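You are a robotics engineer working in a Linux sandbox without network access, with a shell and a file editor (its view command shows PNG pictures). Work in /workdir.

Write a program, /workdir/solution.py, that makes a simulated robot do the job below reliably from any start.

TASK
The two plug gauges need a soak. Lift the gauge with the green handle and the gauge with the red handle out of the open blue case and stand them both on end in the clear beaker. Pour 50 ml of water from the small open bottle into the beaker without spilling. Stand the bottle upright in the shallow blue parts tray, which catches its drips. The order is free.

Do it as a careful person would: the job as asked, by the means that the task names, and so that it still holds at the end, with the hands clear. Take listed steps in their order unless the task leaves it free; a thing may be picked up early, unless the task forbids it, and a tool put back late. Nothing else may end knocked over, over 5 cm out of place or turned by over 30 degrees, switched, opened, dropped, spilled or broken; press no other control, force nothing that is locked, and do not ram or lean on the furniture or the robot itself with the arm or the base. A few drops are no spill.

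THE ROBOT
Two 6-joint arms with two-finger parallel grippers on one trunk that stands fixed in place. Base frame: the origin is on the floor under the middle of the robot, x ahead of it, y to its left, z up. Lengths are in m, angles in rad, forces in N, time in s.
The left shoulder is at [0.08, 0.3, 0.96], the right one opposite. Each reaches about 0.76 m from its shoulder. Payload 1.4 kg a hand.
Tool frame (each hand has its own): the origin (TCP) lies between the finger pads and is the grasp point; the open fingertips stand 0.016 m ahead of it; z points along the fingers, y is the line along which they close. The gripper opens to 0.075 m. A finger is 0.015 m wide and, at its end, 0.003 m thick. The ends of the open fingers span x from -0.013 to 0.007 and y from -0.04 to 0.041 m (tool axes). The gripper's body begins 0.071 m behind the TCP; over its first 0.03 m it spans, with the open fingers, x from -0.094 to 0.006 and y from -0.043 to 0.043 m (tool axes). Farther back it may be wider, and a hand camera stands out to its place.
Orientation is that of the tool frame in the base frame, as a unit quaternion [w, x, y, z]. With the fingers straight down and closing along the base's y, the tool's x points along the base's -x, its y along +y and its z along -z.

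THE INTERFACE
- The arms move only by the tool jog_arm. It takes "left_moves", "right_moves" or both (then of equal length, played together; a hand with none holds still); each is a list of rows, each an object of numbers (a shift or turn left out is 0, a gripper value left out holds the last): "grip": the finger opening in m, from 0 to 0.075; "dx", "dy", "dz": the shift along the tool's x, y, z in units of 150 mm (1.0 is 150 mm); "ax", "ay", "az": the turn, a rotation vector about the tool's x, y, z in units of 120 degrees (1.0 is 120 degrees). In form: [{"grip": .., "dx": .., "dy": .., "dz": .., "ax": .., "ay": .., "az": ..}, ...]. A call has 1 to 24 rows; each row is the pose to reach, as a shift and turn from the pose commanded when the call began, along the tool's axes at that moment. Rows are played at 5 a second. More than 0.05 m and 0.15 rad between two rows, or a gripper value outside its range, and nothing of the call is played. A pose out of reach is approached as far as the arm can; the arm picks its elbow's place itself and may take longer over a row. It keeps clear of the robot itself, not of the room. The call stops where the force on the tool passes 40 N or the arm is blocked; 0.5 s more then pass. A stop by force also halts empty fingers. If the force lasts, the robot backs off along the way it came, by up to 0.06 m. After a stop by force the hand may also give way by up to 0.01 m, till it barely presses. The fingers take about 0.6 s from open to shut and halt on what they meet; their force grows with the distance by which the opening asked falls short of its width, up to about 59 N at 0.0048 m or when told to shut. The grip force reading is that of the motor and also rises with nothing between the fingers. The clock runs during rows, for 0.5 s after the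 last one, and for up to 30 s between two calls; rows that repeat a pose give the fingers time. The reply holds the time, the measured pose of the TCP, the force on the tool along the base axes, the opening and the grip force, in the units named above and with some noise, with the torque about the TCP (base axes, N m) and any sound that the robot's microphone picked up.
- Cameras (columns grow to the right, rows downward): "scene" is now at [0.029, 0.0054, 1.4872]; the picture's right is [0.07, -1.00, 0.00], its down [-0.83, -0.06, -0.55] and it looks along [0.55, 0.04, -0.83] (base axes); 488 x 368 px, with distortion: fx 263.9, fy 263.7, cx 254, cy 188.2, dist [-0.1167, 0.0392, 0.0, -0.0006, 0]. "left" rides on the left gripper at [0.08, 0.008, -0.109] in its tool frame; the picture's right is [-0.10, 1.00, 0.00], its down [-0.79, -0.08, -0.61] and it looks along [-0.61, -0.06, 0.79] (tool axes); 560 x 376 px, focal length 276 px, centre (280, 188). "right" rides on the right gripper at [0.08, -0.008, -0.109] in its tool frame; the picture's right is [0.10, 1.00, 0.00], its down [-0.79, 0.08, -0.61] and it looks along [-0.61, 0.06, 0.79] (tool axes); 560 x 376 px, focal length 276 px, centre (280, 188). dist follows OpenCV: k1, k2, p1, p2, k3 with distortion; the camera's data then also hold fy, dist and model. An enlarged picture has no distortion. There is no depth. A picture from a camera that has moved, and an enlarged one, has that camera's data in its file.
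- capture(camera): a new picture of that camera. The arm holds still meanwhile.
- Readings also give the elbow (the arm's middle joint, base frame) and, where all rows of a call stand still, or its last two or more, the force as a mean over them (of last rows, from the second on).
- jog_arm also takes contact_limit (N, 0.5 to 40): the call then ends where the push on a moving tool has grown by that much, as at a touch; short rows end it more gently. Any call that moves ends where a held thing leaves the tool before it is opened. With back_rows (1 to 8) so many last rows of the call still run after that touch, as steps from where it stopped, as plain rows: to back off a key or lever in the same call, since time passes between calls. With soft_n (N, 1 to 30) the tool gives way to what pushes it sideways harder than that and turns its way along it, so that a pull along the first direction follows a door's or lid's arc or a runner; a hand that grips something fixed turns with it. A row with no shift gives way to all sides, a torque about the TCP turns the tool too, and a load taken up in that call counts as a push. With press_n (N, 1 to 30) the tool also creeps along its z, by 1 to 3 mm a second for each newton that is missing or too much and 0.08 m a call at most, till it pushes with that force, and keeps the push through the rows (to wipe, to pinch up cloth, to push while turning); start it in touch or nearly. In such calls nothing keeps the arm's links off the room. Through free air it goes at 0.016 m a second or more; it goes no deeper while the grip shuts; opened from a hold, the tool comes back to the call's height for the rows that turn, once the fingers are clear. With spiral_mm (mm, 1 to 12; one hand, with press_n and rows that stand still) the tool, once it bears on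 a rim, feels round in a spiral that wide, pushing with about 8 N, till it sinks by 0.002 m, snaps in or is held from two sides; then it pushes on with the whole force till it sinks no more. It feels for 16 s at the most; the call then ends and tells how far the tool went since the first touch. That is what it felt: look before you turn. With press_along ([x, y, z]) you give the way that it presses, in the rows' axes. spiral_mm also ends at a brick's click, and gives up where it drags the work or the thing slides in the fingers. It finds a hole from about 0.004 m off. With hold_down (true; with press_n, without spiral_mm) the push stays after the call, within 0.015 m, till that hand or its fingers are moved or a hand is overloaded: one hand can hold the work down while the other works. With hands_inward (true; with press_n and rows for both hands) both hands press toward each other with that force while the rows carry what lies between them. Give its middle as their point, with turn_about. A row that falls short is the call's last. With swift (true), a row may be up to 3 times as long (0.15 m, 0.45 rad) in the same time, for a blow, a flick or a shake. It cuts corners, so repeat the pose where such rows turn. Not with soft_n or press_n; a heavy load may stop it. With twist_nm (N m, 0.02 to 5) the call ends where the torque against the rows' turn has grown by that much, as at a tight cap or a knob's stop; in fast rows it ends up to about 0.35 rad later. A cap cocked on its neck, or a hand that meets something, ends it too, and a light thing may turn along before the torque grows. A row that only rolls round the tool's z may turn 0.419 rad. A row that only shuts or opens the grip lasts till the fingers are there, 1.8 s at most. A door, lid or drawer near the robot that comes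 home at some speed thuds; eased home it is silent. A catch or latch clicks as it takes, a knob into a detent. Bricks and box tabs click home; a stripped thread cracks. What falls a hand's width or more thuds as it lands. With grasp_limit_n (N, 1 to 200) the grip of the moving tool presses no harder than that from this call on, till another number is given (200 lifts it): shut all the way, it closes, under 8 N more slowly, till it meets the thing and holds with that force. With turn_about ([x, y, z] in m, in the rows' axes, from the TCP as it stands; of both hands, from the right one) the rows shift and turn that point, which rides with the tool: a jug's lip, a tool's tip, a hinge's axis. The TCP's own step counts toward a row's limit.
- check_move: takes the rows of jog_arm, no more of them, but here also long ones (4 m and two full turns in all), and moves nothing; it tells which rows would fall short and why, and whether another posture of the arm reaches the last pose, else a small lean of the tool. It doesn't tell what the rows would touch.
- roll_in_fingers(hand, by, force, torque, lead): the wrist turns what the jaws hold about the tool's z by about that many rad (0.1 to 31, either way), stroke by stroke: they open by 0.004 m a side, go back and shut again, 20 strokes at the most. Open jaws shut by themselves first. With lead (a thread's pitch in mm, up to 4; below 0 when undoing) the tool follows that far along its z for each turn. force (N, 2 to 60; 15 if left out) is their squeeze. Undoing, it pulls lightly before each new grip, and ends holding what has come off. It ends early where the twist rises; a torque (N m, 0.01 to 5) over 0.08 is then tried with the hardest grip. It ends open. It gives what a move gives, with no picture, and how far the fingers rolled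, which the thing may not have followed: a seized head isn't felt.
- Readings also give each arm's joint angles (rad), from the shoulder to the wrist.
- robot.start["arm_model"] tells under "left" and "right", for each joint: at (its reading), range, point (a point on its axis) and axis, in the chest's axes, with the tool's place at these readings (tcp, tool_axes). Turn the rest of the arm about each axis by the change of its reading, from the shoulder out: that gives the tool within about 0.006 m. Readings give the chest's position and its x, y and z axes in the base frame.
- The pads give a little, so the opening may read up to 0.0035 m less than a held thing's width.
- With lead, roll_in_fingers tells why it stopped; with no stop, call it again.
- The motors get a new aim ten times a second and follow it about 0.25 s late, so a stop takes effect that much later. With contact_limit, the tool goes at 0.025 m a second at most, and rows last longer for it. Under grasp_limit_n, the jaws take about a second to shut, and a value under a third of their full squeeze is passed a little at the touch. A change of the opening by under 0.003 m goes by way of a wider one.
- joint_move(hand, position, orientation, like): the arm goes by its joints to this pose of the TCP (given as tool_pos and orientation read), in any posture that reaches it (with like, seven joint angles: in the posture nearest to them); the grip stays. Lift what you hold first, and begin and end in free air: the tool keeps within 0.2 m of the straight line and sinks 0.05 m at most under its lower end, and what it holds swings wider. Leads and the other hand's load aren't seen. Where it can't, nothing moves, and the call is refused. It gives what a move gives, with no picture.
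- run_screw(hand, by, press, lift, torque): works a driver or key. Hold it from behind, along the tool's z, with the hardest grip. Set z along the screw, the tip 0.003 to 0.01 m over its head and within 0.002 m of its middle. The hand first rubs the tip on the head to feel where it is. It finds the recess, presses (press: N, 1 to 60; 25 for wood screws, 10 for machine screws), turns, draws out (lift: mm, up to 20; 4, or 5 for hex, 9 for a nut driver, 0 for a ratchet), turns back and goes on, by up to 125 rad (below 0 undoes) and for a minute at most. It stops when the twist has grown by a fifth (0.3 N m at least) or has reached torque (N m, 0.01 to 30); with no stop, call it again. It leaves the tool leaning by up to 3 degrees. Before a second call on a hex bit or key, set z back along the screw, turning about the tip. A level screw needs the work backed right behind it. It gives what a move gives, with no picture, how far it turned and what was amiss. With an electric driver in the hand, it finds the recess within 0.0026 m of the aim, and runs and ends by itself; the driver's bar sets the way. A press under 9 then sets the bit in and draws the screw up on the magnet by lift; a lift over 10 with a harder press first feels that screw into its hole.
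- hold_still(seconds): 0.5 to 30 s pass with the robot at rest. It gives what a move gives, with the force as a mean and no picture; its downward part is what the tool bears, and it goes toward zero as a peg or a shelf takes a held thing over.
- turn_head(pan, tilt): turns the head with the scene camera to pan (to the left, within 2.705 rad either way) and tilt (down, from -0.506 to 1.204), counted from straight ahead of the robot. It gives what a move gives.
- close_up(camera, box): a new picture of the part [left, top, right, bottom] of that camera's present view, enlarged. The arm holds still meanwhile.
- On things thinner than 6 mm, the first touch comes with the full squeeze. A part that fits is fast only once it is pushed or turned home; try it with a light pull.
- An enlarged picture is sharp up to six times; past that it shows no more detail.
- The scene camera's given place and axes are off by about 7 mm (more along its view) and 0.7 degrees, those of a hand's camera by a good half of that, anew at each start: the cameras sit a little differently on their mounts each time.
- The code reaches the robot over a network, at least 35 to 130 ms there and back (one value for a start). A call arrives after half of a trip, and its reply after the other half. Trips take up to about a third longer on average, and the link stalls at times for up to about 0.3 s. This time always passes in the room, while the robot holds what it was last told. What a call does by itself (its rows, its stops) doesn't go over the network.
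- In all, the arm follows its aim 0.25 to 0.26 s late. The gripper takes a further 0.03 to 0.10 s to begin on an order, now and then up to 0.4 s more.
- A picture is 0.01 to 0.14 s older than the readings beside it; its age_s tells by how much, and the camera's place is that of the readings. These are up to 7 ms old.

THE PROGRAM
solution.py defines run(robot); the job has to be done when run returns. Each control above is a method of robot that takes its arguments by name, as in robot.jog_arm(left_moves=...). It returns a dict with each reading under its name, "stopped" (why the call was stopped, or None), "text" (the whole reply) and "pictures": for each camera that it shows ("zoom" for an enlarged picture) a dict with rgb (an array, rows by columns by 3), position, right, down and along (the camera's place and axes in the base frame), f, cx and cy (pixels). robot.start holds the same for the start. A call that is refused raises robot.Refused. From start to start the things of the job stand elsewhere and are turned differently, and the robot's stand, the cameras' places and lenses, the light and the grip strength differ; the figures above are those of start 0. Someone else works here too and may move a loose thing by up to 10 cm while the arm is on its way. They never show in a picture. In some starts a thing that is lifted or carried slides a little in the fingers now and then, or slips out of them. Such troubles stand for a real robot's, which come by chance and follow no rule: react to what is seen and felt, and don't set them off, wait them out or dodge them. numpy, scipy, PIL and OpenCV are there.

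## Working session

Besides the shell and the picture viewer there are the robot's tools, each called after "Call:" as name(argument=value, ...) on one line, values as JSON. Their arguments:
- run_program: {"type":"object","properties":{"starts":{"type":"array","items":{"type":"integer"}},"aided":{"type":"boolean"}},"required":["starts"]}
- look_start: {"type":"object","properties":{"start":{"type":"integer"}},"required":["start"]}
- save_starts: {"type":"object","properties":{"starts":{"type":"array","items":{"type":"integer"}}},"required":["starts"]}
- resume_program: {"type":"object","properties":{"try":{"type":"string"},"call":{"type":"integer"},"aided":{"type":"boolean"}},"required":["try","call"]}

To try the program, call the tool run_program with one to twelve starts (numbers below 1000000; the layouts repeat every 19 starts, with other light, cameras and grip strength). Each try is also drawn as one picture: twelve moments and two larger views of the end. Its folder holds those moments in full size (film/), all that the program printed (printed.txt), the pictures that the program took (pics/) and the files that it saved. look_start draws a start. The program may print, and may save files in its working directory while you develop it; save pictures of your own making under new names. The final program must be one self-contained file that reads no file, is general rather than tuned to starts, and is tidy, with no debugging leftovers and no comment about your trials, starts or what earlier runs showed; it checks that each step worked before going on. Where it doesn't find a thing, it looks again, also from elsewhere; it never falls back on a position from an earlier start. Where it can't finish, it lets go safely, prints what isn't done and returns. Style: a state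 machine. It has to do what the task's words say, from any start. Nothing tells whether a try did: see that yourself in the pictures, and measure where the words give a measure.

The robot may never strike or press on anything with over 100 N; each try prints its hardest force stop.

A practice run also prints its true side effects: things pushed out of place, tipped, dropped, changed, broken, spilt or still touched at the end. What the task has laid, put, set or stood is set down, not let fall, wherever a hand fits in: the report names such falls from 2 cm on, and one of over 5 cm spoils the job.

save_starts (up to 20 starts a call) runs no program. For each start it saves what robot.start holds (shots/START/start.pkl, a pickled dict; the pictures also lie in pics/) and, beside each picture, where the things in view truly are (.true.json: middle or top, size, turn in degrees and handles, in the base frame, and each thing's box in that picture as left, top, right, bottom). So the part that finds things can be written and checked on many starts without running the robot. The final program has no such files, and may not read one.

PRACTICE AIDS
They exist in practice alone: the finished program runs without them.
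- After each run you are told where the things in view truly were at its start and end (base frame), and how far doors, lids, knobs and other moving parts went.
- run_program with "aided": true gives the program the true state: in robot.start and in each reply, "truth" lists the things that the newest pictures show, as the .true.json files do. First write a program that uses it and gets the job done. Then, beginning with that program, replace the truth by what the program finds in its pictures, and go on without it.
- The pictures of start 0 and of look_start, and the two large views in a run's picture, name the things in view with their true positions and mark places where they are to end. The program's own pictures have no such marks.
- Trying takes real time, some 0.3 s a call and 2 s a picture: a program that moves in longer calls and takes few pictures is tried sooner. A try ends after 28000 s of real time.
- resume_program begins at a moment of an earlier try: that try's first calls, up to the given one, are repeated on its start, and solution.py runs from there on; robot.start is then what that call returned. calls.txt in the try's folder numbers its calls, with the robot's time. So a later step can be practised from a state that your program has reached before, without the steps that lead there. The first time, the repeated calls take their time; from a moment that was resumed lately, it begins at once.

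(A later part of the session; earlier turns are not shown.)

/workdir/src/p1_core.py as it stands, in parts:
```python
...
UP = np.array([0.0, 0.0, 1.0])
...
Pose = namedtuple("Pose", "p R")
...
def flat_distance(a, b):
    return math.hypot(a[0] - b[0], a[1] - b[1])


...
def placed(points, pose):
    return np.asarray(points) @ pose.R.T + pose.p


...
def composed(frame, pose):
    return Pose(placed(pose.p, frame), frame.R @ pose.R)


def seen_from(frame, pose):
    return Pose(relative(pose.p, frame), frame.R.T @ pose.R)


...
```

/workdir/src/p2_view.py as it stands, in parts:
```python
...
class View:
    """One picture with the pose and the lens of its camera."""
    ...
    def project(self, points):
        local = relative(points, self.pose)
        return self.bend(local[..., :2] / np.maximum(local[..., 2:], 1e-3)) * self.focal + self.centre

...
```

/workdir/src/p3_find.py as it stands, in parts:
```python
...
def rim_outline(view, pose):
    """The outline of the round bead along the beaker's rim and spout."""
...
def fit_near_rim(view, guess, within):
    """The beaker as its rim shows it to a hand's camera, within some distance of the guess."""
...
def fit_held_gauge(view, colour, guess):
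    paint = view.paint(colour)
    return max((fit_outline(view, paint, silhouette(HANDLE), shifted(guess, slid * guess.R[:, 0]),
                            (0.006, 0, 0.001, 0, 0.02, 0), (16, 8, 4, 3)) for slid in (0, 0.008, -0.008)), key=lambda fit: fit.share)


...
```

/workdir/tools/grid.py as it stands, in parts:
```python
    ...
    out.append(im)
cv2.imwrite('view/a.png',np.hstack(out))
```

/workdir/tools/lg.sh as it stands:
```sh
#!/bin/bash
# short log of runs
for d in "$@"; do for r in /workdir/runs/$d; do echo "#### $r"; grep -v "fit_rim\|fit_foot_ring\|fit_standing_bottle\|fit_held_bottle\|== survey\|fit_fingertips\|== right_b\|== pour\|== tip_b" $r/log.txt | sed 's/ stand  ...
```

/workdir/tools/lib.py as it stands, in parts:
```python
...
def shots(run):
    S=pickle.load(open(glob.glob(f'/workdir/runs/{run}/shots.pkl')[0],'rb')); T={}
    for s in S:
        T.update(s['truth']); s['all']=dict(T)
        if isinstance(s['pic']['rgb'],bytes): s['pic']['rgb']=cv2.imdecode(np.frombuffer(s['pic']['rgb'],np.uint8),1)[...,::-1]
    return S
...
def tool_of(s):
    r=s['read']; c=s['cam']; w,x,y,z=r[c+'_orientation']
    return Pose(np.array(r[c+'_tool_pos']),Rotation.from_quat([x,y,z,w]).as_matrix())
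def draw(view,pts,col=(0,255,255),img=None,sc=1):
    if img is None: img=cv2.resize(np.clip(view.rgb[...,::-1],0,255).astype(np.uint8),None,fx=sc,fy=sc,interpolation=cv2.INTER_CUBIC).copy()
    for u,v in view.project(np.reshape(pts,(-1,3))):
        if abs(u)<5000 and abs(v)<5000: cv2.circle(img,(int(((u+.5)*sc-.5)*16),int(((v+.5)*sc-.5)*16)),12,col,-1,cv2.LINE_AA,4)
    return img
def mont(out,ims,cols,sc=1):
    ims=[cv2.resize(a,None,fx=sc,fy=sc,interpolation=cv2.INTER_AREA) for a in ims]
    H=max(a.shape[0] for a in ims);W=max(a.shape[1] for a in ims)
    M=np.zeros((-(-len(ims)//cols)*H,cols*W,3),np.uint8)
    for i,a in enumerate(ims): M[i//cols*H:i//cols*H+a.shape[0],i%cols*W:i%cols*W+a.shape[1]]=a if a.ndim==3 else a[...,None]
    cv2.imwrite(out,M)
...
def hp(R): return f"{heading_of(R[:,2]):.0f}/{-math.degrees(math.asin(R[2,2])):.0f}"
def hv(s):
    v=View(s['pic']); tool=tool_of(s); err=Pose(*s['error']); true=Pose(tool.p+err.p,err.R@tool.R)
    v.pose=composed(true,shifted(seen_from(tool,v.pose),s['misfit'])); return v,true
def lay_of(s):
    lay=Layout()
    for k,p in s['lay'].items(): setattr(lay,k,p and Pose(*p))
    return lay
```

```bash
cd /workdir && W=215 tools/lg.sh 015_start4 | head -90
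```

```text
#### /workdir/runs/015_start4
[0 0s] == get_ready look round
[0 4s] set_gap left 0.0599 short [-0.2 -0.2 -1.6] beaker [0.6115 0.0276]
[1 5s] set_gap left 0.0201 short [-0.1 -0.1 -1.5] beaker [0.6115 0.0276]
[2 10s] set_gap right 0.0601 short [-0.4 -0.9 -0.1] beaker [0.6115 0.0276]
[3 11s] set_gap right 0.0201 short [-0.5 -0.6 -0.6] beaker [0.6115 0.0276]
[8 19s] inspect_beaker ml 0.0 
[8 19s] == seek_gauge red
[10 19s] fit_lying_gauge [ 0.5423 -0.1683] 0.90 est-true [ 1.3 31.7 -0. ]
[10 19s] plan_slant 22
[10 19s] == grip_gauge red
[12 40s] fit_near_gauge [ -1.  -19.5  -5.8] -87.3
[13 43s] fit_near_gauge [-0.5  0.6  1.1] -86.5
[13 50s] lower_till_touch True at [ 0.5394 -0.2034  0.9019] pressing [-0.2  0.9  5.5]
[13 52s] set_gap right 0.0134 short [-0.7  0.8  5. ] beaker [0.6115 0.0276]
[13 54s] SETBACK the right arm stopped short: stopped in row 4 (right hand): the held thing left the tool; the commanded pose is now the measured one
[13 54s] == recover red
[17 60s] inspect_beaker ml 0.0 
[17 60s] == seek_gauge red
[19 60s] fit_lying_gauge [ 0.5548 -0.1655] 0.88 est-true [ 3.8 31.5 -0. ]
[19 60s] plan_slant 22
[19 60s] == grip_gauge red
[21 85s] fit_near_gauge [ -2.7 -19.   -5.8] -93.3
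[22 88s] fit_near_gauge [0.2 0.7 0.5] -92.9
[22 96s] lower_till_touch True at [ 0.5502 -0.2005  0.9022] pressing [1.  0.2 5.8]
[22 97s] set_gap right 0.0135 short [0.9 0.3 5.8] beaker [0.6115 0.0276]
[23 99s] fit_held_gauge [-1.4  0.  -0.2] 0.7deg 0.76 end [45.4 -0.1  9.1] slant 0 est-true [  0.2 -17.2   2.3] lean 90 true tilt 92 z [0.921, 0.934] at [ -59.5 -224.6]
[23 99s] == lay_gauge red
[24 108s] fit_held_gauge [-1.6  0.   1. ] 0.7deg 0.65 end [47.  -0.8  9.1] slant 0 est-true [  5.4 -19.6   3.1] lean 92 true tilt 109 z [1.011, 1.033] at [-131.5 -344.6]
[25 118s] lower_till_touch True at [ 0.4854 -0.3119  0.8981] pressing [2. 0. 8.]
[25 120s] set_gap right 0.0294 short [2.5 0.7 5.6] beaker [0.6115 0.0276]
[25 121s] == grip_gauge red
[26 130s] fit_near_gauge [-4.3  2.8  4.8] 79.6
[26 138s] lower_till_touch True at [ 0.4737 -0.3526  0.8968] pressing [1.8 0.9 6.8]
[26 140s] set_gap right 0.0136 short [3.7 0.4 6.7] beaker [0.6115 0.0276]
[27 141s] fit_held_gauge [ 1.9 -0.   0.5] 0.1deg 0.79 end [-3.3  0.5  8.3] slant 22 est-true [ -3.1 -13.5   3.2] lean 91 true tilt 88 z [0.912, 0.926] at [-126.5 -346.6]
[27 141s] == sight_beaker red
[27 141s] plan_beaker_sight 47/44
[28 154s] fit_held_gauge [-1.7 -0.  -0.2] 0.0deg 0.90 end [-4.9  0.2  7.7] slant 22 est-true [  2.8 -19.5   3.4] lean 23 true tilt 92 z [0.993, 1.073] at [-76.5 -59.6]
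[29 154s] fit_near_rim 0.47 el 27 rim off [-17.4  54.6  28. ] tilt [-0.0917 -0.1493]
[29 154s] learn_error right [ 25.2 -41.9  -5.1] [-8.6  5.3  0. ] scene off [-1.6 18.7  0. ] held est-true [ 24.5 -67.   -0. ]
[29 154s] SETBACK the hand's camera does not see the beaker where it was
[29 154s] == recover red
[33 161s] inspect_beaker ml 0.0 
[33 161s] == sight_beaker red
[33 161s] plan_beaker_sight 47/44
[34 175s] fit_held_gauge [ 0.2  0.  -0.4] 0.1deg 0.89 end [-4.7 -0.2  7.8] slant 22 est-true [  4.7 -21.    3.1] lean 22 true tilt 92 z [0.995, 1.075] at [-75.5 -59.6]
[35 175s] fit_near_rim 0.49 el 27 rim off [-10.5  57.1  25.4] tilt [-0.101  -0.1544]
[35 175s] learn_error right [ 19.7 -43.1  -0.5] [-8.9  5.8  0. ] scene off [-1.6 18.6  0. ] held est-true [ 20.5 -70.    4.4]
[35 175s] SETBACK the hand's camera does not see the beaker where it was
[35 175s] == recover red
[39 182s] inspect_beaker ml 0.0 
[39 182s] == sight_beaker red
[39 182s] plan_beaker_sight 47/44
[40 195s] fit_held_gauge [ 0.1 -0.  -0.3] 0.1deg 0.82 end [-4.6 -0.6  7.8] slant 22 est-true [  3.4 -18.7   2.9] lean 22 true tilt 92 z [0.999, 1.079] at [-74.5 -58.6]
[41 195s] fit_near_rim 0.53 el 28 rim off [  2.8 -16.    5.7] tilt [0.0182 0.034 ]
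[41 195s] learn_error right [-4.7 12.6 -8.9] [ 1.9 -1.   0. ] scene off [-1.6 18.7  0. ] held est-true [-0.5 -4.7 -6.3]
[41 195s] == stand_gauge red
[41 195s] plan_gauge_stand 47/32 score 9.0 room 1.0 off [10.8  6.2 85.1] foot [-0.3  8.5  6. ] lean 10
[43 206s] fit_held_gauge [-1.  -0.   0.3] 0.5deg 0.46 end [-5.5  0.   7.4] slant 22 est-true [-0.4 -5.1 -2.7] lean 4 true tilt 92 z [0.959, 1.04] at [ 0.5 18.4]
[43 206s] fit_near_rim 0.38 el 15 rim off [-3.9 -4.9 -0.4] tilt [-0.0359 -0.0106]
[44 211s] SETBACK the gauge did not go down into the beaker
[44 211s] == recover red
[73 276s] SETBACK not found: beaker
[73 276s] == recover look round
[102 338s] SETBACK not found: beaker
[102 338s] == recover look round
[131 401s] SETBACK not found: beaker
[131 401s] == recover look round
[160 466s] SETBACK not found: beaker
[160 466s] == recover look round
[189 528s] SETBACK not found: beaker
[189 528s] == recover look round
[218 590s] SETBACK not found: beaker
[218 590s] == finish look round
[218 590s] == lay_gauge let go
[219 594s] fit_held_gauge [ 1.9 -0.   1.5] 0.3deg 0.94 end [-3.8  1.3  8.1] slant 22 est-true [  -9.7 -146.2    2.1] lean 90 true tilt 99 z [1.018, 1.034] at [-133.6 -214.8]
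[220 604s] lower_till_touch True at [ 0.461  -0.3535  0.8972] pressing [ 5.2  0.8 10.2]
[220 606s] set_gap right 0.0287 short [ 5.4 -0.7  9.8] beaker [ 0.6026 -0.1032]
```

```bash
cd /workdir && W=215 tools/lg.sh 015_start13 015_start2 | grep -v "fit_lying\|fit_near_gauge\|lower_till\|plan_slant\|== seek\|== grip\|== lay"
```

```text
#### /workdir/runs/015_start13
[0 0s] == get_ready look round
[0 4s] set_gap left 0.0599 short [-0.9  1.1 -1.3] beaker [0.6007 0.106 ]
[1 5s] set_gap left 0.0201 short [-0.9  1.1 -1.3] beaker [0.6007 0.106 ]
[2 10s] set_gap right 0.0599 short [ 0.3 -0.2 -1.3] beaker [0.6007 0.106 ]
[3 11s] set_gap right 0.0199 short [ 0.9 -0.7 -0.9] beaker [0.6007 0.106 ]
[8 19s] inspect_beaker ml 0.0 
[13 57s] set_gap right 0.0138 short [-0.8  1.  11.1] beaker [0.6007 0.106 ]
[14 58s] fit_held_gauge [0.9 0.  0.5] 0.6deg 0.65 end [43.5 -0.2 18.7] slant -12 est-true [-12.2  -0.4   0.5] lean 89 true tilt 29 z [0.919, 0.939] at [-110.7 -207. ]
[15 69s] fit_held_gauge [-0.2  0.  -0. ] 1.9deg 0.61 end [43.7 -1.1 18.8] slant -12 est-true [-14.1  -1.5   4.8] lean 90 true tilt 21 z [1.006, 1.03] at [-164.7 -363. ]
[16 79s] set_gap right 0.029 short [-0.1  0.3  4.1] beaker [0.6007 0.106 ]
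[17 100s] set_gap right 0.0131 short [1.8 1.3 5.4] beaker [0.6007 0.106 ]
[18 102s] fit_held_gauge [ 0.2 -0.   0.4] 0.7deg 0.93 end [-4.   0.1  7.6] slant 28 est-true [-15.6   1.    1.2] lean 91 true tilt 31 z [0.91, 0.93] at [-162.7 -362. ]
[18 102s] == sight_beaker red
[18 102s] plan_beaker_sight 36/44
[19 115s] fit_held_gauge [-0.9  0.  -1.2] 0.2deg 0.91 end [-4.7 -1.1  7.2] slant 28 est-true [-16.7  -3.4   6.7] lean 16 true tilt 79 z [0.991, 1.073] at [-81.7 -70. ]
[20 115s] likeness 0.73
[20 115s] fit_near_rim 0.38 el 27 rim off [ 35.4 -15.7  47.4] tilt [-0.1968 -0.1135]
[20 115s] SETBACK the hand's camera does not see the beaker where it was
[20 115s] == recover red
[24 122s] inspect_beaker ml 0.0 
[24 122s] == sight_beaker red
[24 122s] plan_beaker_sight 36/40
[25 140s] fit_held_gauge [-0.9 -0.   0.3] 0.0deg 0.93 end [-5.5 -0.7  6.8] slant 28 est-true [-17.6  -3.    7.3] lean 12 true tilt 83 z [0.993, 1.075] at [-76.7 -70. ]
[26 140s] fit_near_rim 0.61 el 25 rim off [-12.9  -3.7   8.3] tilt [ 0.0062 -0.0151]
[26 140s] learn_error right [12.2  5.2 -7.8] [-0.9 -0.4  0. ] scene off [15.3  1.   0. ] held est-true [-5.1  1.6 -0.5]
[26 140s] == stand_gauge red
[26 140s] plan_gauge_stand 51/29 score 2.1 room 2.5 off [ 6.8  6.  90.5] foot [ 4.1 14.7 12. ] lean 1
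[28 152s] fit_held_gauge [ 0.4  0.  -0.4] 0.3deg 0.74 end [-5.2 -0.9  7. ] slant 28 est-true [-7.9  3.2 -1.9] lean 5 true tilt 96 z [0.951, 1.033] at [10.3  9. ]
[28 152s] fit_near_rim 0.26 el 11 rim off [  9.9  -5.9 -11.5] tilt [0.0717 0.0313]
[29 158s] set_gap right 0.0211 short [0.5 1.6 4.1] beaker [0.6007 0.106 ]
[33 170s] find_standing_gauge red foot [ 3.7 11.4  5. ] top [22.5 13.  82.7] lean 14 est-true [-0.2  0.2 -0.1] true tilt 90 z [0.884, 0.964] at [13.3 12. ]
[33 170s] inspect_beaker ml 0.0 
[38 211s] set_gap right 0.012 short [-0.   0.6  3.7] beaker [0.6007 0.106 ]
[39 212s] fit_held_gauge [-1.2  0.  -0.1] 0.2deg 0.72 end [30.2  0.   9.3] slant -0 est-true [-10.6  -2.3   2.2] lean 90 true tilt 14 z [0.915, 0.934] at [ -59.7 -206. ]
[40 222s] fit_held_gauge [-0.9 -0.   0.4] 0.6deg 0.64 end [31.1 -0.1  9.3] slant -0 est-true [-13.5  -3.3   2.2] lean 90 true tilt 11 z [1.009, 1.029] at [-163.7 -361. ]
[41 232s] set_gap right 0.0291 short [-0.2  0.5  2.7] beaker [0.6007 0.106 ]
[42 252s] set_gap right 0.0135 short [-1.1  0.1  4. ] beaker [0.6007 0.106 ]
[43 254s] fit_held_gauge [ 1.   0.  -0.5] 0.9deg 0.91 end [-3.2 -0.1  7.9] slant 28 est-true [-14.9   0.3   0.2] lean 90 true tilt 30 z [0.909, 0.929] at [-167.7 -365. ]
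[43 254s] == sight_beaker green
[43 254s] plan_beaker_sight 36/44
[44 269s] fit_held_gauge [-2.8 -0.  -0.5] 0.2deg 0.55 end [-5.7 -0.7  6.6] slant 28 est-true [-17.1  -0.4   5.4] lean 17 true tilt 76 z [0.983, 1.065] at [-81.7 -71. ]
[45 269s] fit_near_rim 0.53 el 26 rim off [-11.6  -0.3   5.8] tilt [ 0.0239 -0.0165]
[45 269s] learn_error right [ 9.5  1.7 -6.7] [-0.9 -1.4  0. ] scene off [14.   0.6  0. ] held est-true [-6.6  0.6 -1.3]
[45 269s] == stand_gauge green
[45 269s] plan_gauge_stand 36/32 score 1.9 room 1.0 off [-1.1  1.6 87.5] foot [1.6 1.2 9. ] lean 4
[47 284s] fit_held_gauge [2.4 0.  0.4] 0.6deg 0.54 end [-3.6 -0.6  7.8] slant 28 est-true [-7.5  0.9 -2.1] lean 4 true tilt 95 z [0.963, 1.045] at [12.3  3. ]
[47 284s] fit_near_rim 0.33 el 17 rim off [-2.8  8.3 -2. ] tilt [-0.0673 -0.0181]
[48 291s] set_gap right 0.0205 short [ 0.3  0.6 -4.4] beaker [0.5992 0.0994]
[52 302s] find_standing_gauge red foot [-18.3 -15.6   5. ] top [ 9.9 24.  68.5] lean 37 est-true [ 2.  -0.4 -1.2] true tilt 75 z [0.881, 0.954] at [-6.2  4.6]
[52 302s] find_standing_gauge green foot [11.6 -3.   5. ] top [25.1  6.7 83.3] lean 12 est-true [ 5.5 -1.7  0.1] true tilt 89 z [0.884, 0.965] at [12.8  3.6]
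[52 302s] inspect_beaker ml 0.0 
[52 302s] == finish look round
#### /workdir/runs/015_start2
[0 0s] == get_ready look round
[0 4s] set_gap left 0.0599 short [ 0.7 -1.3 -2. ] beaker [0.4724 0.0181]
[1 5s] set_gap left 0.0198 short [ 1.4 -1.4 -1.5] beaker [0.4724 0.0181]
[2 10s] set_gap right 0.0601 short [-1.4 -1.1 -1.4] beaker [0.4724 0.0181]
[3 12s] set_gap right 0.02 short [-1.3 -1.2 -1.3] beaker [0.4724 0.0181]
[8 20s] inspect_beaker ml 0.0 
[13 54s] set_gap right 0.014 short [ 2.9 -0.2  9.8] beaker [0.4724 0.0181]
[14 56s] fit_held_gauge [-1.2 -0.  -0. ] 0.6deg 0.82 end [45.2  0.3  9. ] slant 0 est-true [3.1 3.4 1.4] lean 90 true tilt 31 z [0.92, 0.94] at [  24.6 -168.1]
[15 65s] fit_held_gauge [-2.3  0.   1.1] 0.3deg 0.74 end [47.4 -0.7  9. ] slant 0 est-true [1.8 2.8 0.2] lean 91 true tilt 18 z [1.017, 1.035] at [ -24.4 -336.1]
[16 79s] set_gap right 0.0287 short [7.2 0.2 7.1] beaker [0.4724 0.0181]
[17 101s] set_gap right 0.014 short [0.6 1.5 5.6] beaker [0.4724 0.0181]
[18 102s] fit_held_gauge [-1.4  0.   0. ] 0.1deg 0.84 end [-4.4  0.1  6.6] slant 34 est-true [3.  4.7 4.7] lean 90 true tilt 30 z [0.908, 0.928] at [ -20.4 -333.1]
[18 102s] == sight_beaker red
[18 102s] plan_beaker_sight 67/56
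[19 116s] fit_held_gauge [-0.1  0.  -1. ] 0.1deg 0.86 end [-4.5 -0.8  6.5] slant 34 est-true [0.1 3.7 3.4] lean 23 true tilt 71 z [0.99, 1.072] at [-28.4 -76.1]
[20 116s] fit_near_rim 0.61 el 36 rim off [1.6 6.9 4.7] tilt [ 0.0038 -0.0607]
[20 116s] learn_error right [-2.  -1.  -0.6] [-3.5 -0.2  0. ] scene off [-1.3 -5.7  0. ] held est-true [-1.7  0.3  3.3]
[20 116s] == stand_gauge red
[20 116s] plan_gauge_stand 67/44 score 12.6 room 3.0 off [ 8.1  7.1 86.1] foot [-4.8  4.2  6. ] lean 10
[22 126s] fit_held_gauge [-0.3 -0.  -0.4] 0.1deg 0.81 end [-4.8 -1.3  6.3] slant 34 est-true [-2.5  1.1  4.7] lean 10 true tilt 83 z [0.944, 1.026] at [ 0.6 10.9]
[22 126s] fit_near_rim 0.66 el 30 rim off [-2.5  1.5  5.6] tilt [0.0105 0.027 ]
[22 126s] learn_error right [-0.  -3.9 -6. ] [-1.9 -0.8 -0. ] scene off [-1.3 -5.7  0. ] held est-true [-0.2 -0.7 -0.6]
[23 137s] set_gap right 0.0207 short [ 1.9  0.1 -2.8] beaker [0.4694 0.0192]
[27 147s] find_standing_gauge red foot [-2.   3.5  5. ] top [15.8 20.6 81.1] lean 18 est-true [ 1.3 -0.8 -1. ] true tilt 73 z [0.883, 0.964] at [ 5.6 12.8]
[27 147s] inspect_beaker ml 0.0 
[31 183s] set_gap right 0.0134 short [1.4 1.3 6.9] beaker [0.4694 0.0192]
[32 185s] fit_held_gauge [-0.2 -0.  -0.2] 0.4deg 0.86 end [29.2  0.   9.1] slant -0 est-true [2.5 6.9 3.7] lean 90 true tilt 30 z [0.916, 0.936] at [  73.6 -169.2]
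[33 194s] fit_held_gauge [-1.   0.   1.5] 0.7deg 0.79 end [30.2 -1.2  9.1] slant -0 est-true [2.8 3.1 2.3] lean 92 true tilt 11 z [1.012, 1.03] at [ -45.4 -302.2]
[34 207s] set_gap right 0.0296 short [1.  0.3 5.4] beaker [0.4694 0.0192]
[35 227s] set_gap right 0.0139 short [-0.1  2.9  8.6] beaker [0.4694 0.0192]
[36 228s] fit_held_gauge [-1.6  0.   0.2] 0.0deg 0.96 end [-4.6  0.2  6.5] slant 34 est-true [2.8 6.  4.9] lean 90 true tilt 29 z [0.91, 0.93] at [ -42.4 -306.2]
[36 228s] == sight_beaker green
[36 228s] plan_beaker_sight 23/56
[37 243s] fit_held_gauge [-0.5 -0.  -0.1] 0.6deg 0.81 end [-5.   0.4  6.2] slant 34 est-true [-1.   6.2  4.9] lean 23 true tilt 71 z [0.991, 1.072] at [-75.4 -38.2]
[38 243s] fit_near_rim 0.57 el 36 rim off [0.3 7.3 5.9] tilt [-0.028  -0.0406]
[38 243s] learn_error right [ 2.4 -3.3 -2.6] [-2.3  1.6  0. ] scene off [-1.6 -6.1  0. ] held est-true [0.3 1.2 2.7]
[38 243s] == stand_gauge green
[38 243s] plan_gauge_stand 23/44 score 6.3 room 1.8 off [ 8.  -8.5 85.5] foot [ 5.3 -7.5  6. ] lean 10
[40 257s] fit_held_gauge [-0.2 -0.  -0.6] 0.2deg 0.56 end [-5.1 -0.1  6.1] slant 34 est-true [0.8 1.6 1.2] lean 10 true tilt 84 z [0.948, 1.03] at [10.6 -5.2]
[40 257s] fit_near_rim 0.62 el 29 rim off [1.2 0.8 2.8] tilt [ 0.0004 -0.0017]
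[40 257s] learn_error right [ 1.1 -4.1 -5.4] [-2.4  1.6 -0. ] scene off [-1.6 -6.1  0. ] held est-true [-0.5  0.8 -1.6]
[41 266s] set_gap right 0.0211 short [2.5 1.4 5. ] beaker [0.4724 0.0192]
[45 276s] find_standing_gauge red foot [-18.6  -7.5   5. ] top [ 8.  13.9 77.4] lean 25 est-true [-2.9  0.4  3.2] true tilt 51 z [0.881, 0.954] at [-2.4  2.8]
[45 276s] find_standing_gauge green foot [ 11.6 -11.    5. ] top [25.8  3.4 82.4] lean 15 est-true [ 2.1 -1.6 -0.3] true tilt 80 z [0.883, 0.965] at [16.6 -2.2]
[45 276s] inspect_beaker ml 0.0 
[45 276s] == finish look round
```

```bash
cd /workdir && cat > /tmp/v1.py <<'EOF'
exec(open('/workdir/tools/lib.py').read())
ims=[]
for run,idx in (('015_start4',[27,39,42]),('015_start13',[18,24,27,43,46])):
    S=shots(run)
    for i in idx:
        s=S[i]; v,tool=hv(s); b=lay_of(s).beaker
        f=fit_near_rim(v,b,0.045 if s['tag']=='sight_beaker' else .012)
        im=draw(v,placed(rim_outline(v,f.pose)[:,:3],f.pose)[::2])
        cv2.putText(im,f'{run} {i} {f.share:.2f}',(5,20),0,.6,(0,0,255),2); ims.append(im)
mont('view/a.png',ims,3)
EOF
python /tmp/v1.py
```

```text
(no output)
```

View /workdir/runs/015_start4/film.png

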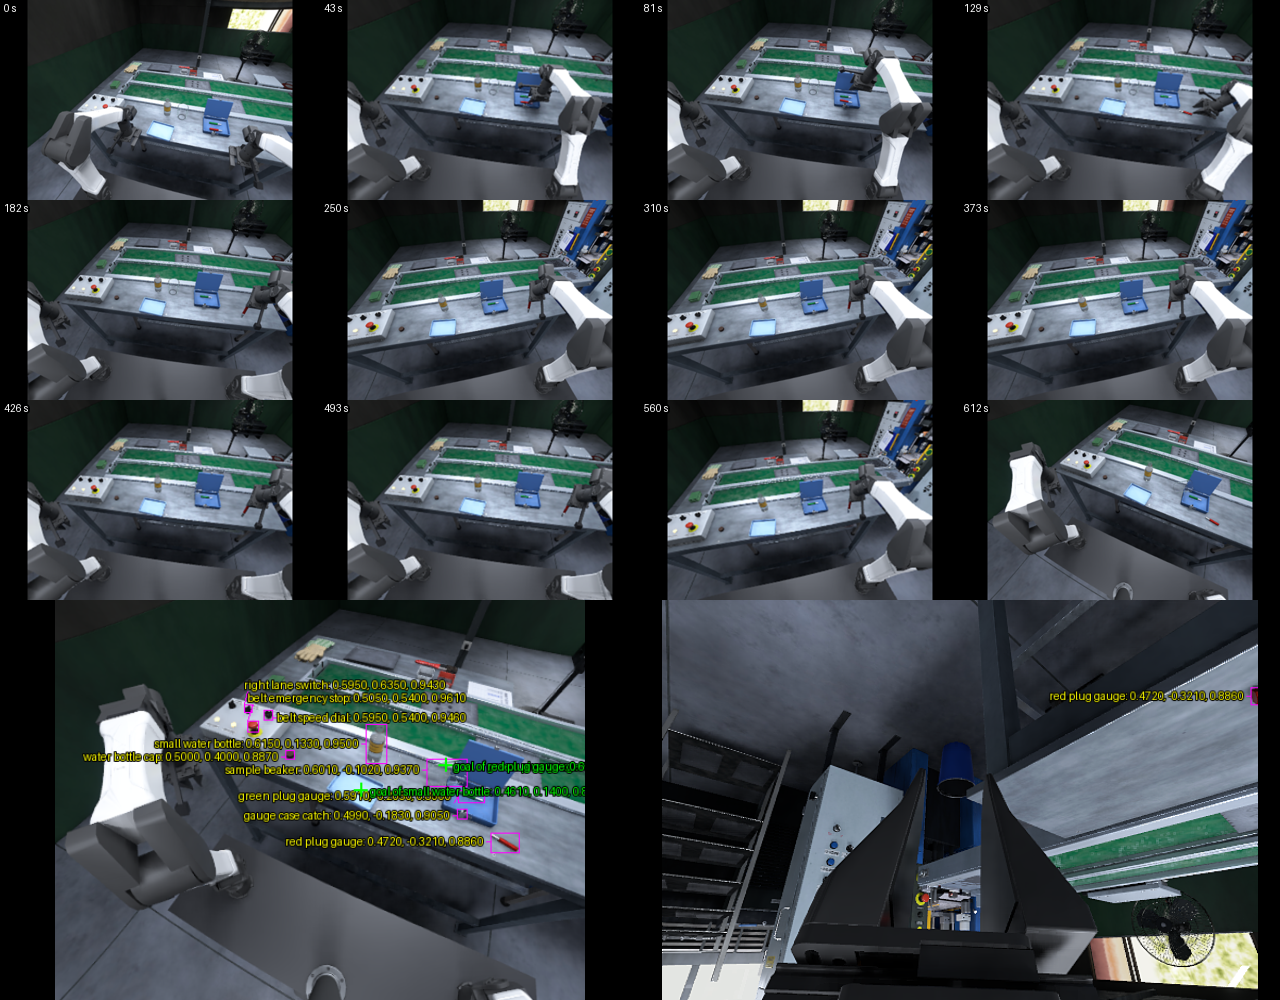

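View /workdir/view/a.png

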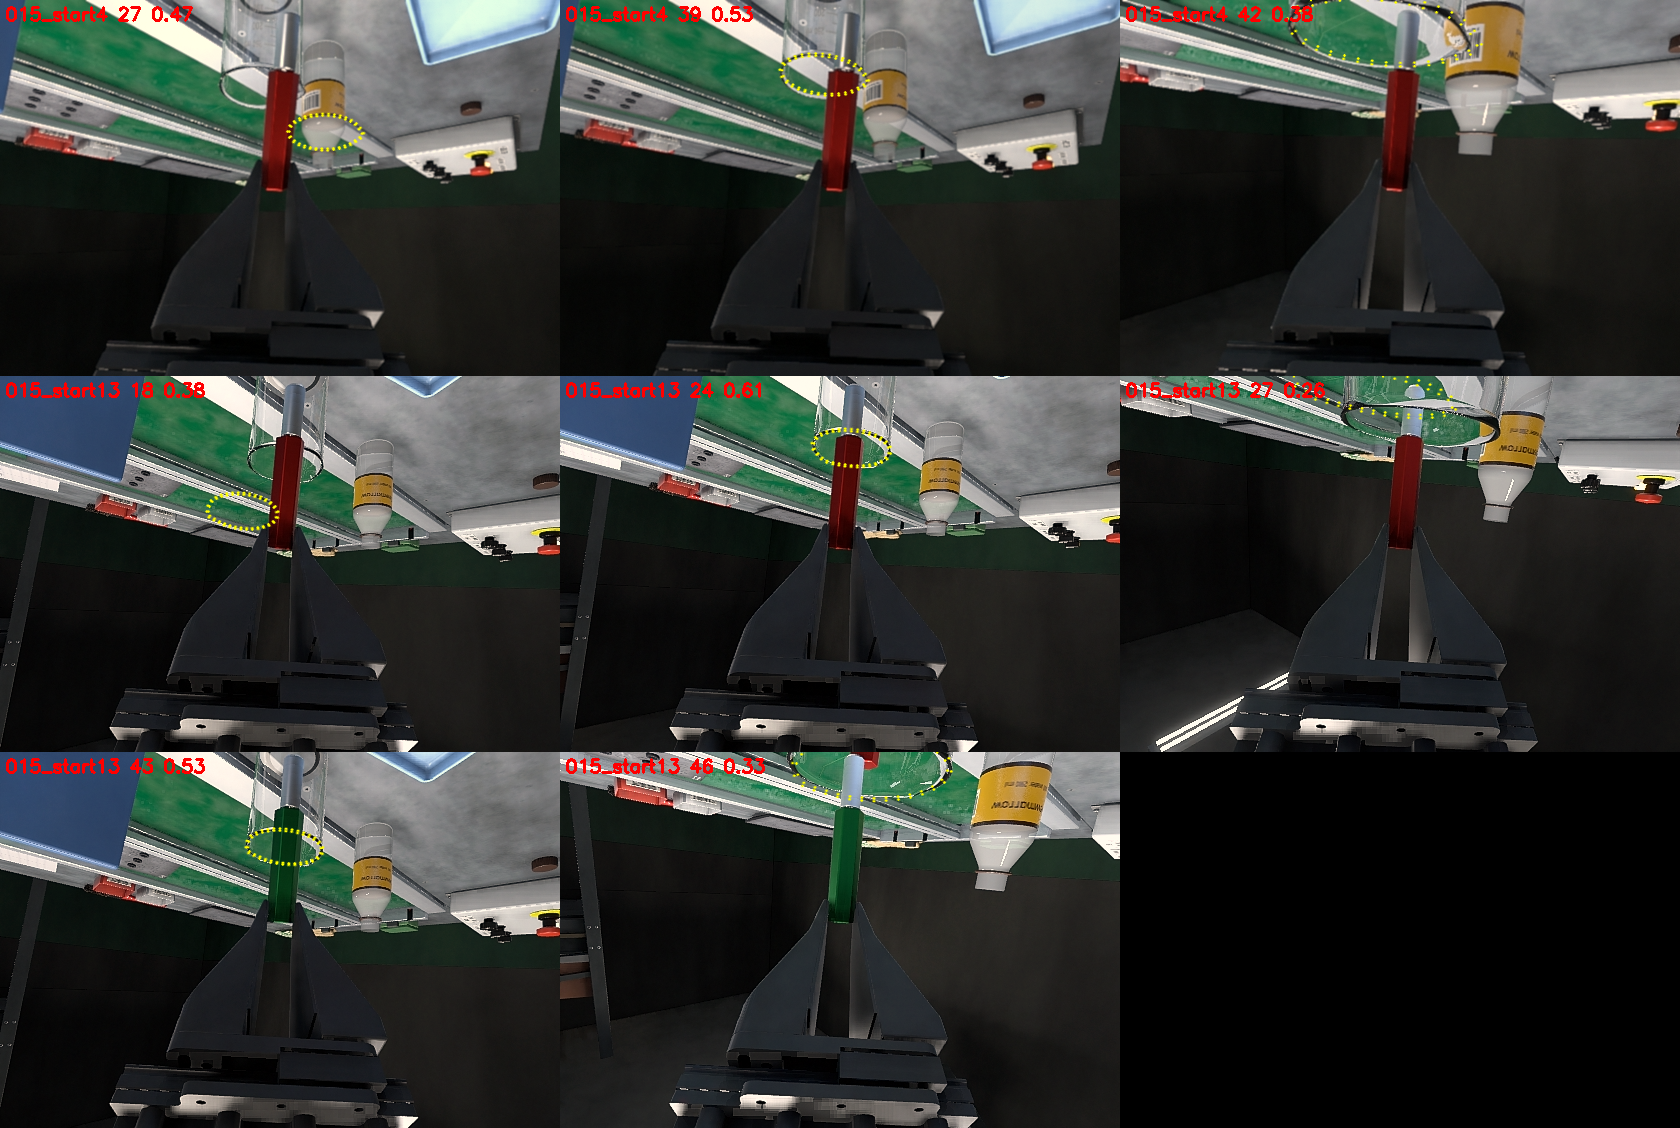

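```bash
cd /workdir && cat > /tmp/v2.py <<'EOF'
exec(open('/workdir/tools/lib.py').read())
ims=[]
for run in ('015_start4','015_start13','015_start2'):
    S=shots(run)
    for i,s in enumerate(S):
        if s['tag']=='stand_gauge' and s['cam']=='scene':
            v=View(s['pic']); b=lay_of(s).beaker; c=v.project(b.p+.12*UP).astype(int)
            im=np.clip(v.rgb[c[1]-45:c[1]+45,c[0]-45:c[0]+55,::-1],0,255).astype(np.uint8); im=cv2.resize(im,None,fx=4,fy=4,interpolation=cv2.INTER_CUBIC)
            s['cam']='right'; cv2.putText(im,f'{run[4:]} {i} {hp(tool_of(s).R)}',(5,20),0,.6,(0,0,255),2); ims.append(im)
mont('view/a.png',ims,4)
EOF
python /tmp/v2.py
```

```text
(no output)
```

View /workdir/view/a.png

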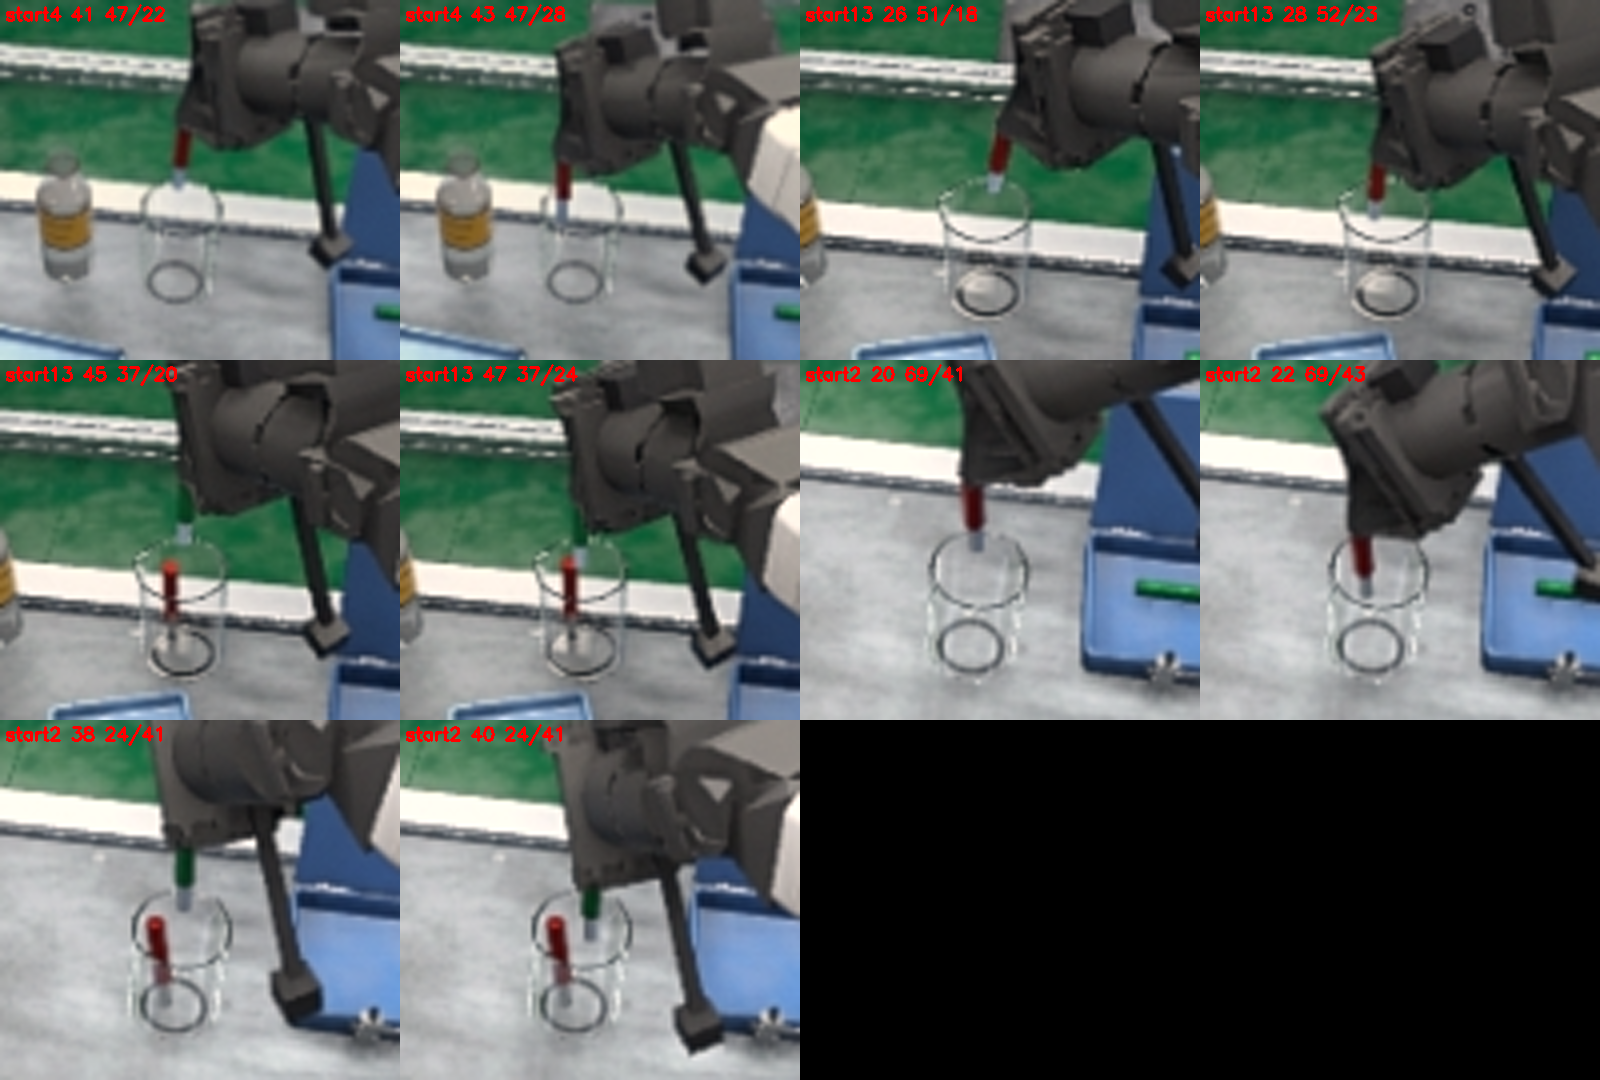

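```bash
cd /workdir && cat > /tmp/t50.py <<'EOF'
exec(open('/workdir/tools/lib.py').read())
for r in sorted(glob.glob('runs/*/shots.pkl')):
    run=r.split('/')[1]
    try: S=shots(run)
    except Exception as e: continue
    for i,s in enumerate(S):
        if s['cam']=='right' and s.get('hg') and s['tag'] in('stand_gauge','sight_beaker','grip_gauge') and not s['zoom']:
            c=s['colour']; t=s['truth'].get(c+' plug gauge')
            if t is None: continue
            v,tool=hv(s); f=fit_held_gauge(v,c,composed(tool,Pose(*s['hg']))); h=seen_from(tool,f.pose); rd=tool_of(s)
            g=composed(rd,h); d=placed([.013,0,0],g)-t['centre']
            if s['tag']=='grip_gauge' and abs(h.R[2,0])<.25: continue
            print(run,i,s['tag'][:5],hp(rd.R),'r %.3f'%flat_distance(rd.p,[.08,-.3]),np.round(d*1000,1),'%.2f'%f.share, np.round(np.array(s['misfit'])*1000,1))
EOF
python /tmp/t50.py
```

```text
010_start0 25 grip_ 80/61 r 0.359 [-0.5  1.7  1.2] 0.85 [3.6 1.6 8.3]
010_start0 29 stand 76/33 r 0.522 [-0.8  1.6  3. ] 0.82 [3.6 1.6 8.3]
010_start0 48 grip_ 82/62 r 0.361 [-1.7  1.4  0.7] 0.88 [3.6 1.6 8.3]
010_start0 52 stand 19/37 r 0.522 [2.8 2.9 7.6] 0.59 [3.6 1.6 8.3]
011_start1 134 grip_ 85/54 r 0.318 [-5.9 14.9  5.7] 0.70 [ 0.4 -0.7 12.7]
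011_start1 138 stand 88/36 r 0.522 [ 8.2 -6.9 -8.4] 0.78 [ 0.4 -0.7 12.7]
011_start1 139 stand 88/36 r 0.522 [ 9.1 -7.3 -8.5] 0.84 [ 0.4 -0.7 12.7]
011_start2 152 grip_ 80/55 r 0.337 [2.2 2.4 4.7] 0.89 [ 3.9 -0.9  1.5]
011_start2 156 stand 77/28 r 0.561 [-0.5 -4.5  2.6] 0.69 [ 3.9 -0.9  1.5]
011_start3 137 grip_ 88/54 r 0.361 [-5.4  4.7  2.9] 0.81 [4.9 1.5 0.2]
011_start3 141 stand 89/44 r 0.497 [ 2.2 -2.6  2.6] 0.82 [4.9 1.5 0.2]
012_start2 68 grip_ 80/56 r 0.367 [ 4.  -1.7  5.1] 0.50 [ 18.3   2.1 -23.5]
012_start2 69 stand 82/31 r 0.471 [-3.8 -0.4 -4.9] 0.45 [ 18.3   2.1 -23.5]
012_start2 70 stand 83/31 r 0.473 [-4.3 -2.  -4.6] 0.44 [ 18.3   2.1 -23.5]
012_start2 87 grip_ 81/56 r 0.341 [ 4.3 -0.9  4.7] 0.50 [ 18.3   2.1 -23.5]
012_start2 88 stand 83/30 r 0.477 [-6.9 -1.1  6.6] 0.54 [ 18.3   2.1 -23.5]
012_start2 95 stand 83/30 r 0.481 [-5.1 -2.9  7.2] 0.56 [ 18.3   2.1 -23.5]
012_start2 102 stand 84/30 r 0.488 [-7.3 -1.5  6.4] 0.55 [ 18.3   2.1 -23.5]
012_start4 76 grip_ 79/61 r 0.398 [-4.7  7.   2.5] 0.88 [ 1.   2.7 10. ]
012_start4 77 stand 47/25 r 0.621 [ 1.  -0.   3.3] 0.54 [ 1.   2.7 10. ]
012_start4 83 stand 47/26 r 0.623 [1.5 0.1 2.7] 0.60 [ 1.   2.7 10. ]
012_start4 89 stand 47/26 r 0.618 [ 1.  -0.3  3.1] 0.53 [ 1.   2.7 10. ]
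015_start13 17 grip_ 87/60 r 0.362 [-1.6  1.6  1.2] 0.93 [-2.4 -0.5 -3.4]
015_start13 18 sight 36/44 r 0.552 [-2.6 -2.8  6.7] 0.91 [-2.4 -0.5 -3.4]
015_start13 24 sight 36/40 r 0.553 [-2.3 -2.   7.3] 0.93 [-2.4 -0.5 -3.4]
015_start13 27 stand 52/23 r 0.658 [-5.1 -0.4  6. ] 0.74 [-2.4 -0.5 -3.4]
015_start13 42 grip_ 100/62 r 0.360 [-0.9  0.9  0.2] 0.91 [-2.4 -0.5 -3.4]
015_start13 43 sight 37/45 r 0.553 [-3.1  0.2  5.4] 0.55 [-2.4 -0.5 -3.4]
015_start13 46 stand 37/24 r 0.658 [-4.   0.5  4.4] 0.54 [-2.4 -0.5 -3.4]
015_start2 17 grip_ 79/56 r 0.370 [ 1.7 -1.   4.7] 0.84 [ 4.7 -0.8 -4.8]
015_start2 18 sight 67/57 r 0.441 [-1.2 -2.   3.4] 0.86 [ 4.7 -0.8 -4.8]
015_start2 21 stand 69/41 r 0.507 [-2.  -1.1  5.4] 0.81 [ 4.7 -0.8 -4.8]
015_start2 35 grip_ 79/56 r 0.342 [ 1.2 -0.1  4.9] 0.96 [ 4.7 -0.8 -4.8]
015_start2 36 sight 23/57 r 0.427 [-2.6  0.   4.9] 0.81 [ 4.7 -0.8 -4.8]
015_start2 39 stand 25/41 r 0.504 [-2.1  0.4  3.9] 0.56 [ 4.7 -0.8 -4.8]
015_start4 26 grip_ 80/67 r 0.396 [-4.7  5.2  3.2] 0.79 [1.2 2.9 6.2]
015_start4 27 sight 47/45 r 0.535 [ 1.1 -0.8  3.4] 0.90 [1.2 2.9 6.2]
015_start4 33 sight 47/44 r 0.536 [ 3.1 -2.4  3.1] 0.89 [1.2 2.9 6.2]
015_start4 39 sight 47/44 r 0.538 [ 1.8 -0.   2.9] 0.82 [1.2 2.9 6.2]
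015_start4 42 stand 47/28 r 0.631 [ 1.9 -0.3  6. ] 0.46 [1.2 2.9 6.2]
```

```bash
cd /workdir && cat /tmp/t24.py; nproc; sed -n 28,45p runs/015_start4/calls.txt | cut -c1-200
```

```text
exec(open('/workdir/tools/lib.py').read())
for k,far in [(2,0),(9,0),(17,0),(18,0),(4,0),(10,0),(10,.015),(13,0),(13,.015),(13,.03),(13,.045)]:
    s,T,L,A,lay=fake(k); lay.bottle=standing(lay.tray.p); t0=time.time(); o=f'{k:2d} {far}'; st=[]
    lay.beaker=shifted(lay.beaker,far*level(A.bearing(lay.beaker.p)))
    for n in range(2):
        sl=plan_slant(A,lay,st); G=standing((.44,-.28),100,.887); held=seen_from(gauge_grip(Layout(),G,end_styles(sl)[0]),G)
        r=plan_gauge_stand(A,lay,held,st,.004)
        if r is None: o+=' None'; break
        g=composed(r.down,held); ft=placed(GAUGE_FOOT,g); rest=resting_lean((ft-lay.beaker.p)[None],g.R[:,0])[0]
        fg=gripper_points(.019); P=placed(np.r_[fg[fg[:,2]>-.06],placed(GAUGE,held)],r.down); sp=plan_beaker_sight(A,lay,held,heading_of(r.down.R[:,2]))
        o+=f" | sl{sl} {hp(r.down.R)} fl{hp(r.high.R)[-3:]} room {room_in_beaker(P-lay.beaker.p)*1000:.1f} {[round(room_from_gauge(x,P)*1000,1) for x in st]} lean {angle_between(g.R[:,0],-UP):.0f} rest {rest:.0f} foot {np.round((ft-lay.beaker.p)*1000)} elbow {A.kinematics.solve(r.down)[2]:.2f} sight {sp and hp(sp.R)}"
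        ax=unit(g.R[:,0]*[1,1,0])*math.sin(math.radians(rest))-UP*math.cos(math.radians(rest)); ft[2]=.883
        st.append(Pose(ft-ax*GAUGE_FOOT[0],turn_between([1,0,0],ax)))
    print(o.replace('np.float64',''),f'{time.time()-t0:.1f}s')
2
28 43.2 s capture
29 44.4 s jog_arm
30 45.4 s jog_arm
31 46.4 s jog_arm
32 47.3 s jog_arm
33 48.3 s jog_arm
34 49.3 s jog_arm
35 50.2 s jog_arm
36 51.8 s jog_arm
37 53.9 s jog_arm
38 54.9 s hold_still
39 55.9 s jog_arm
40 60.1 s jog_arm
41 60.2 s capture
42 63.9 s close_up
43 65.8 s close_up
44 66.1 s close_up
45 66.4 s capture
```

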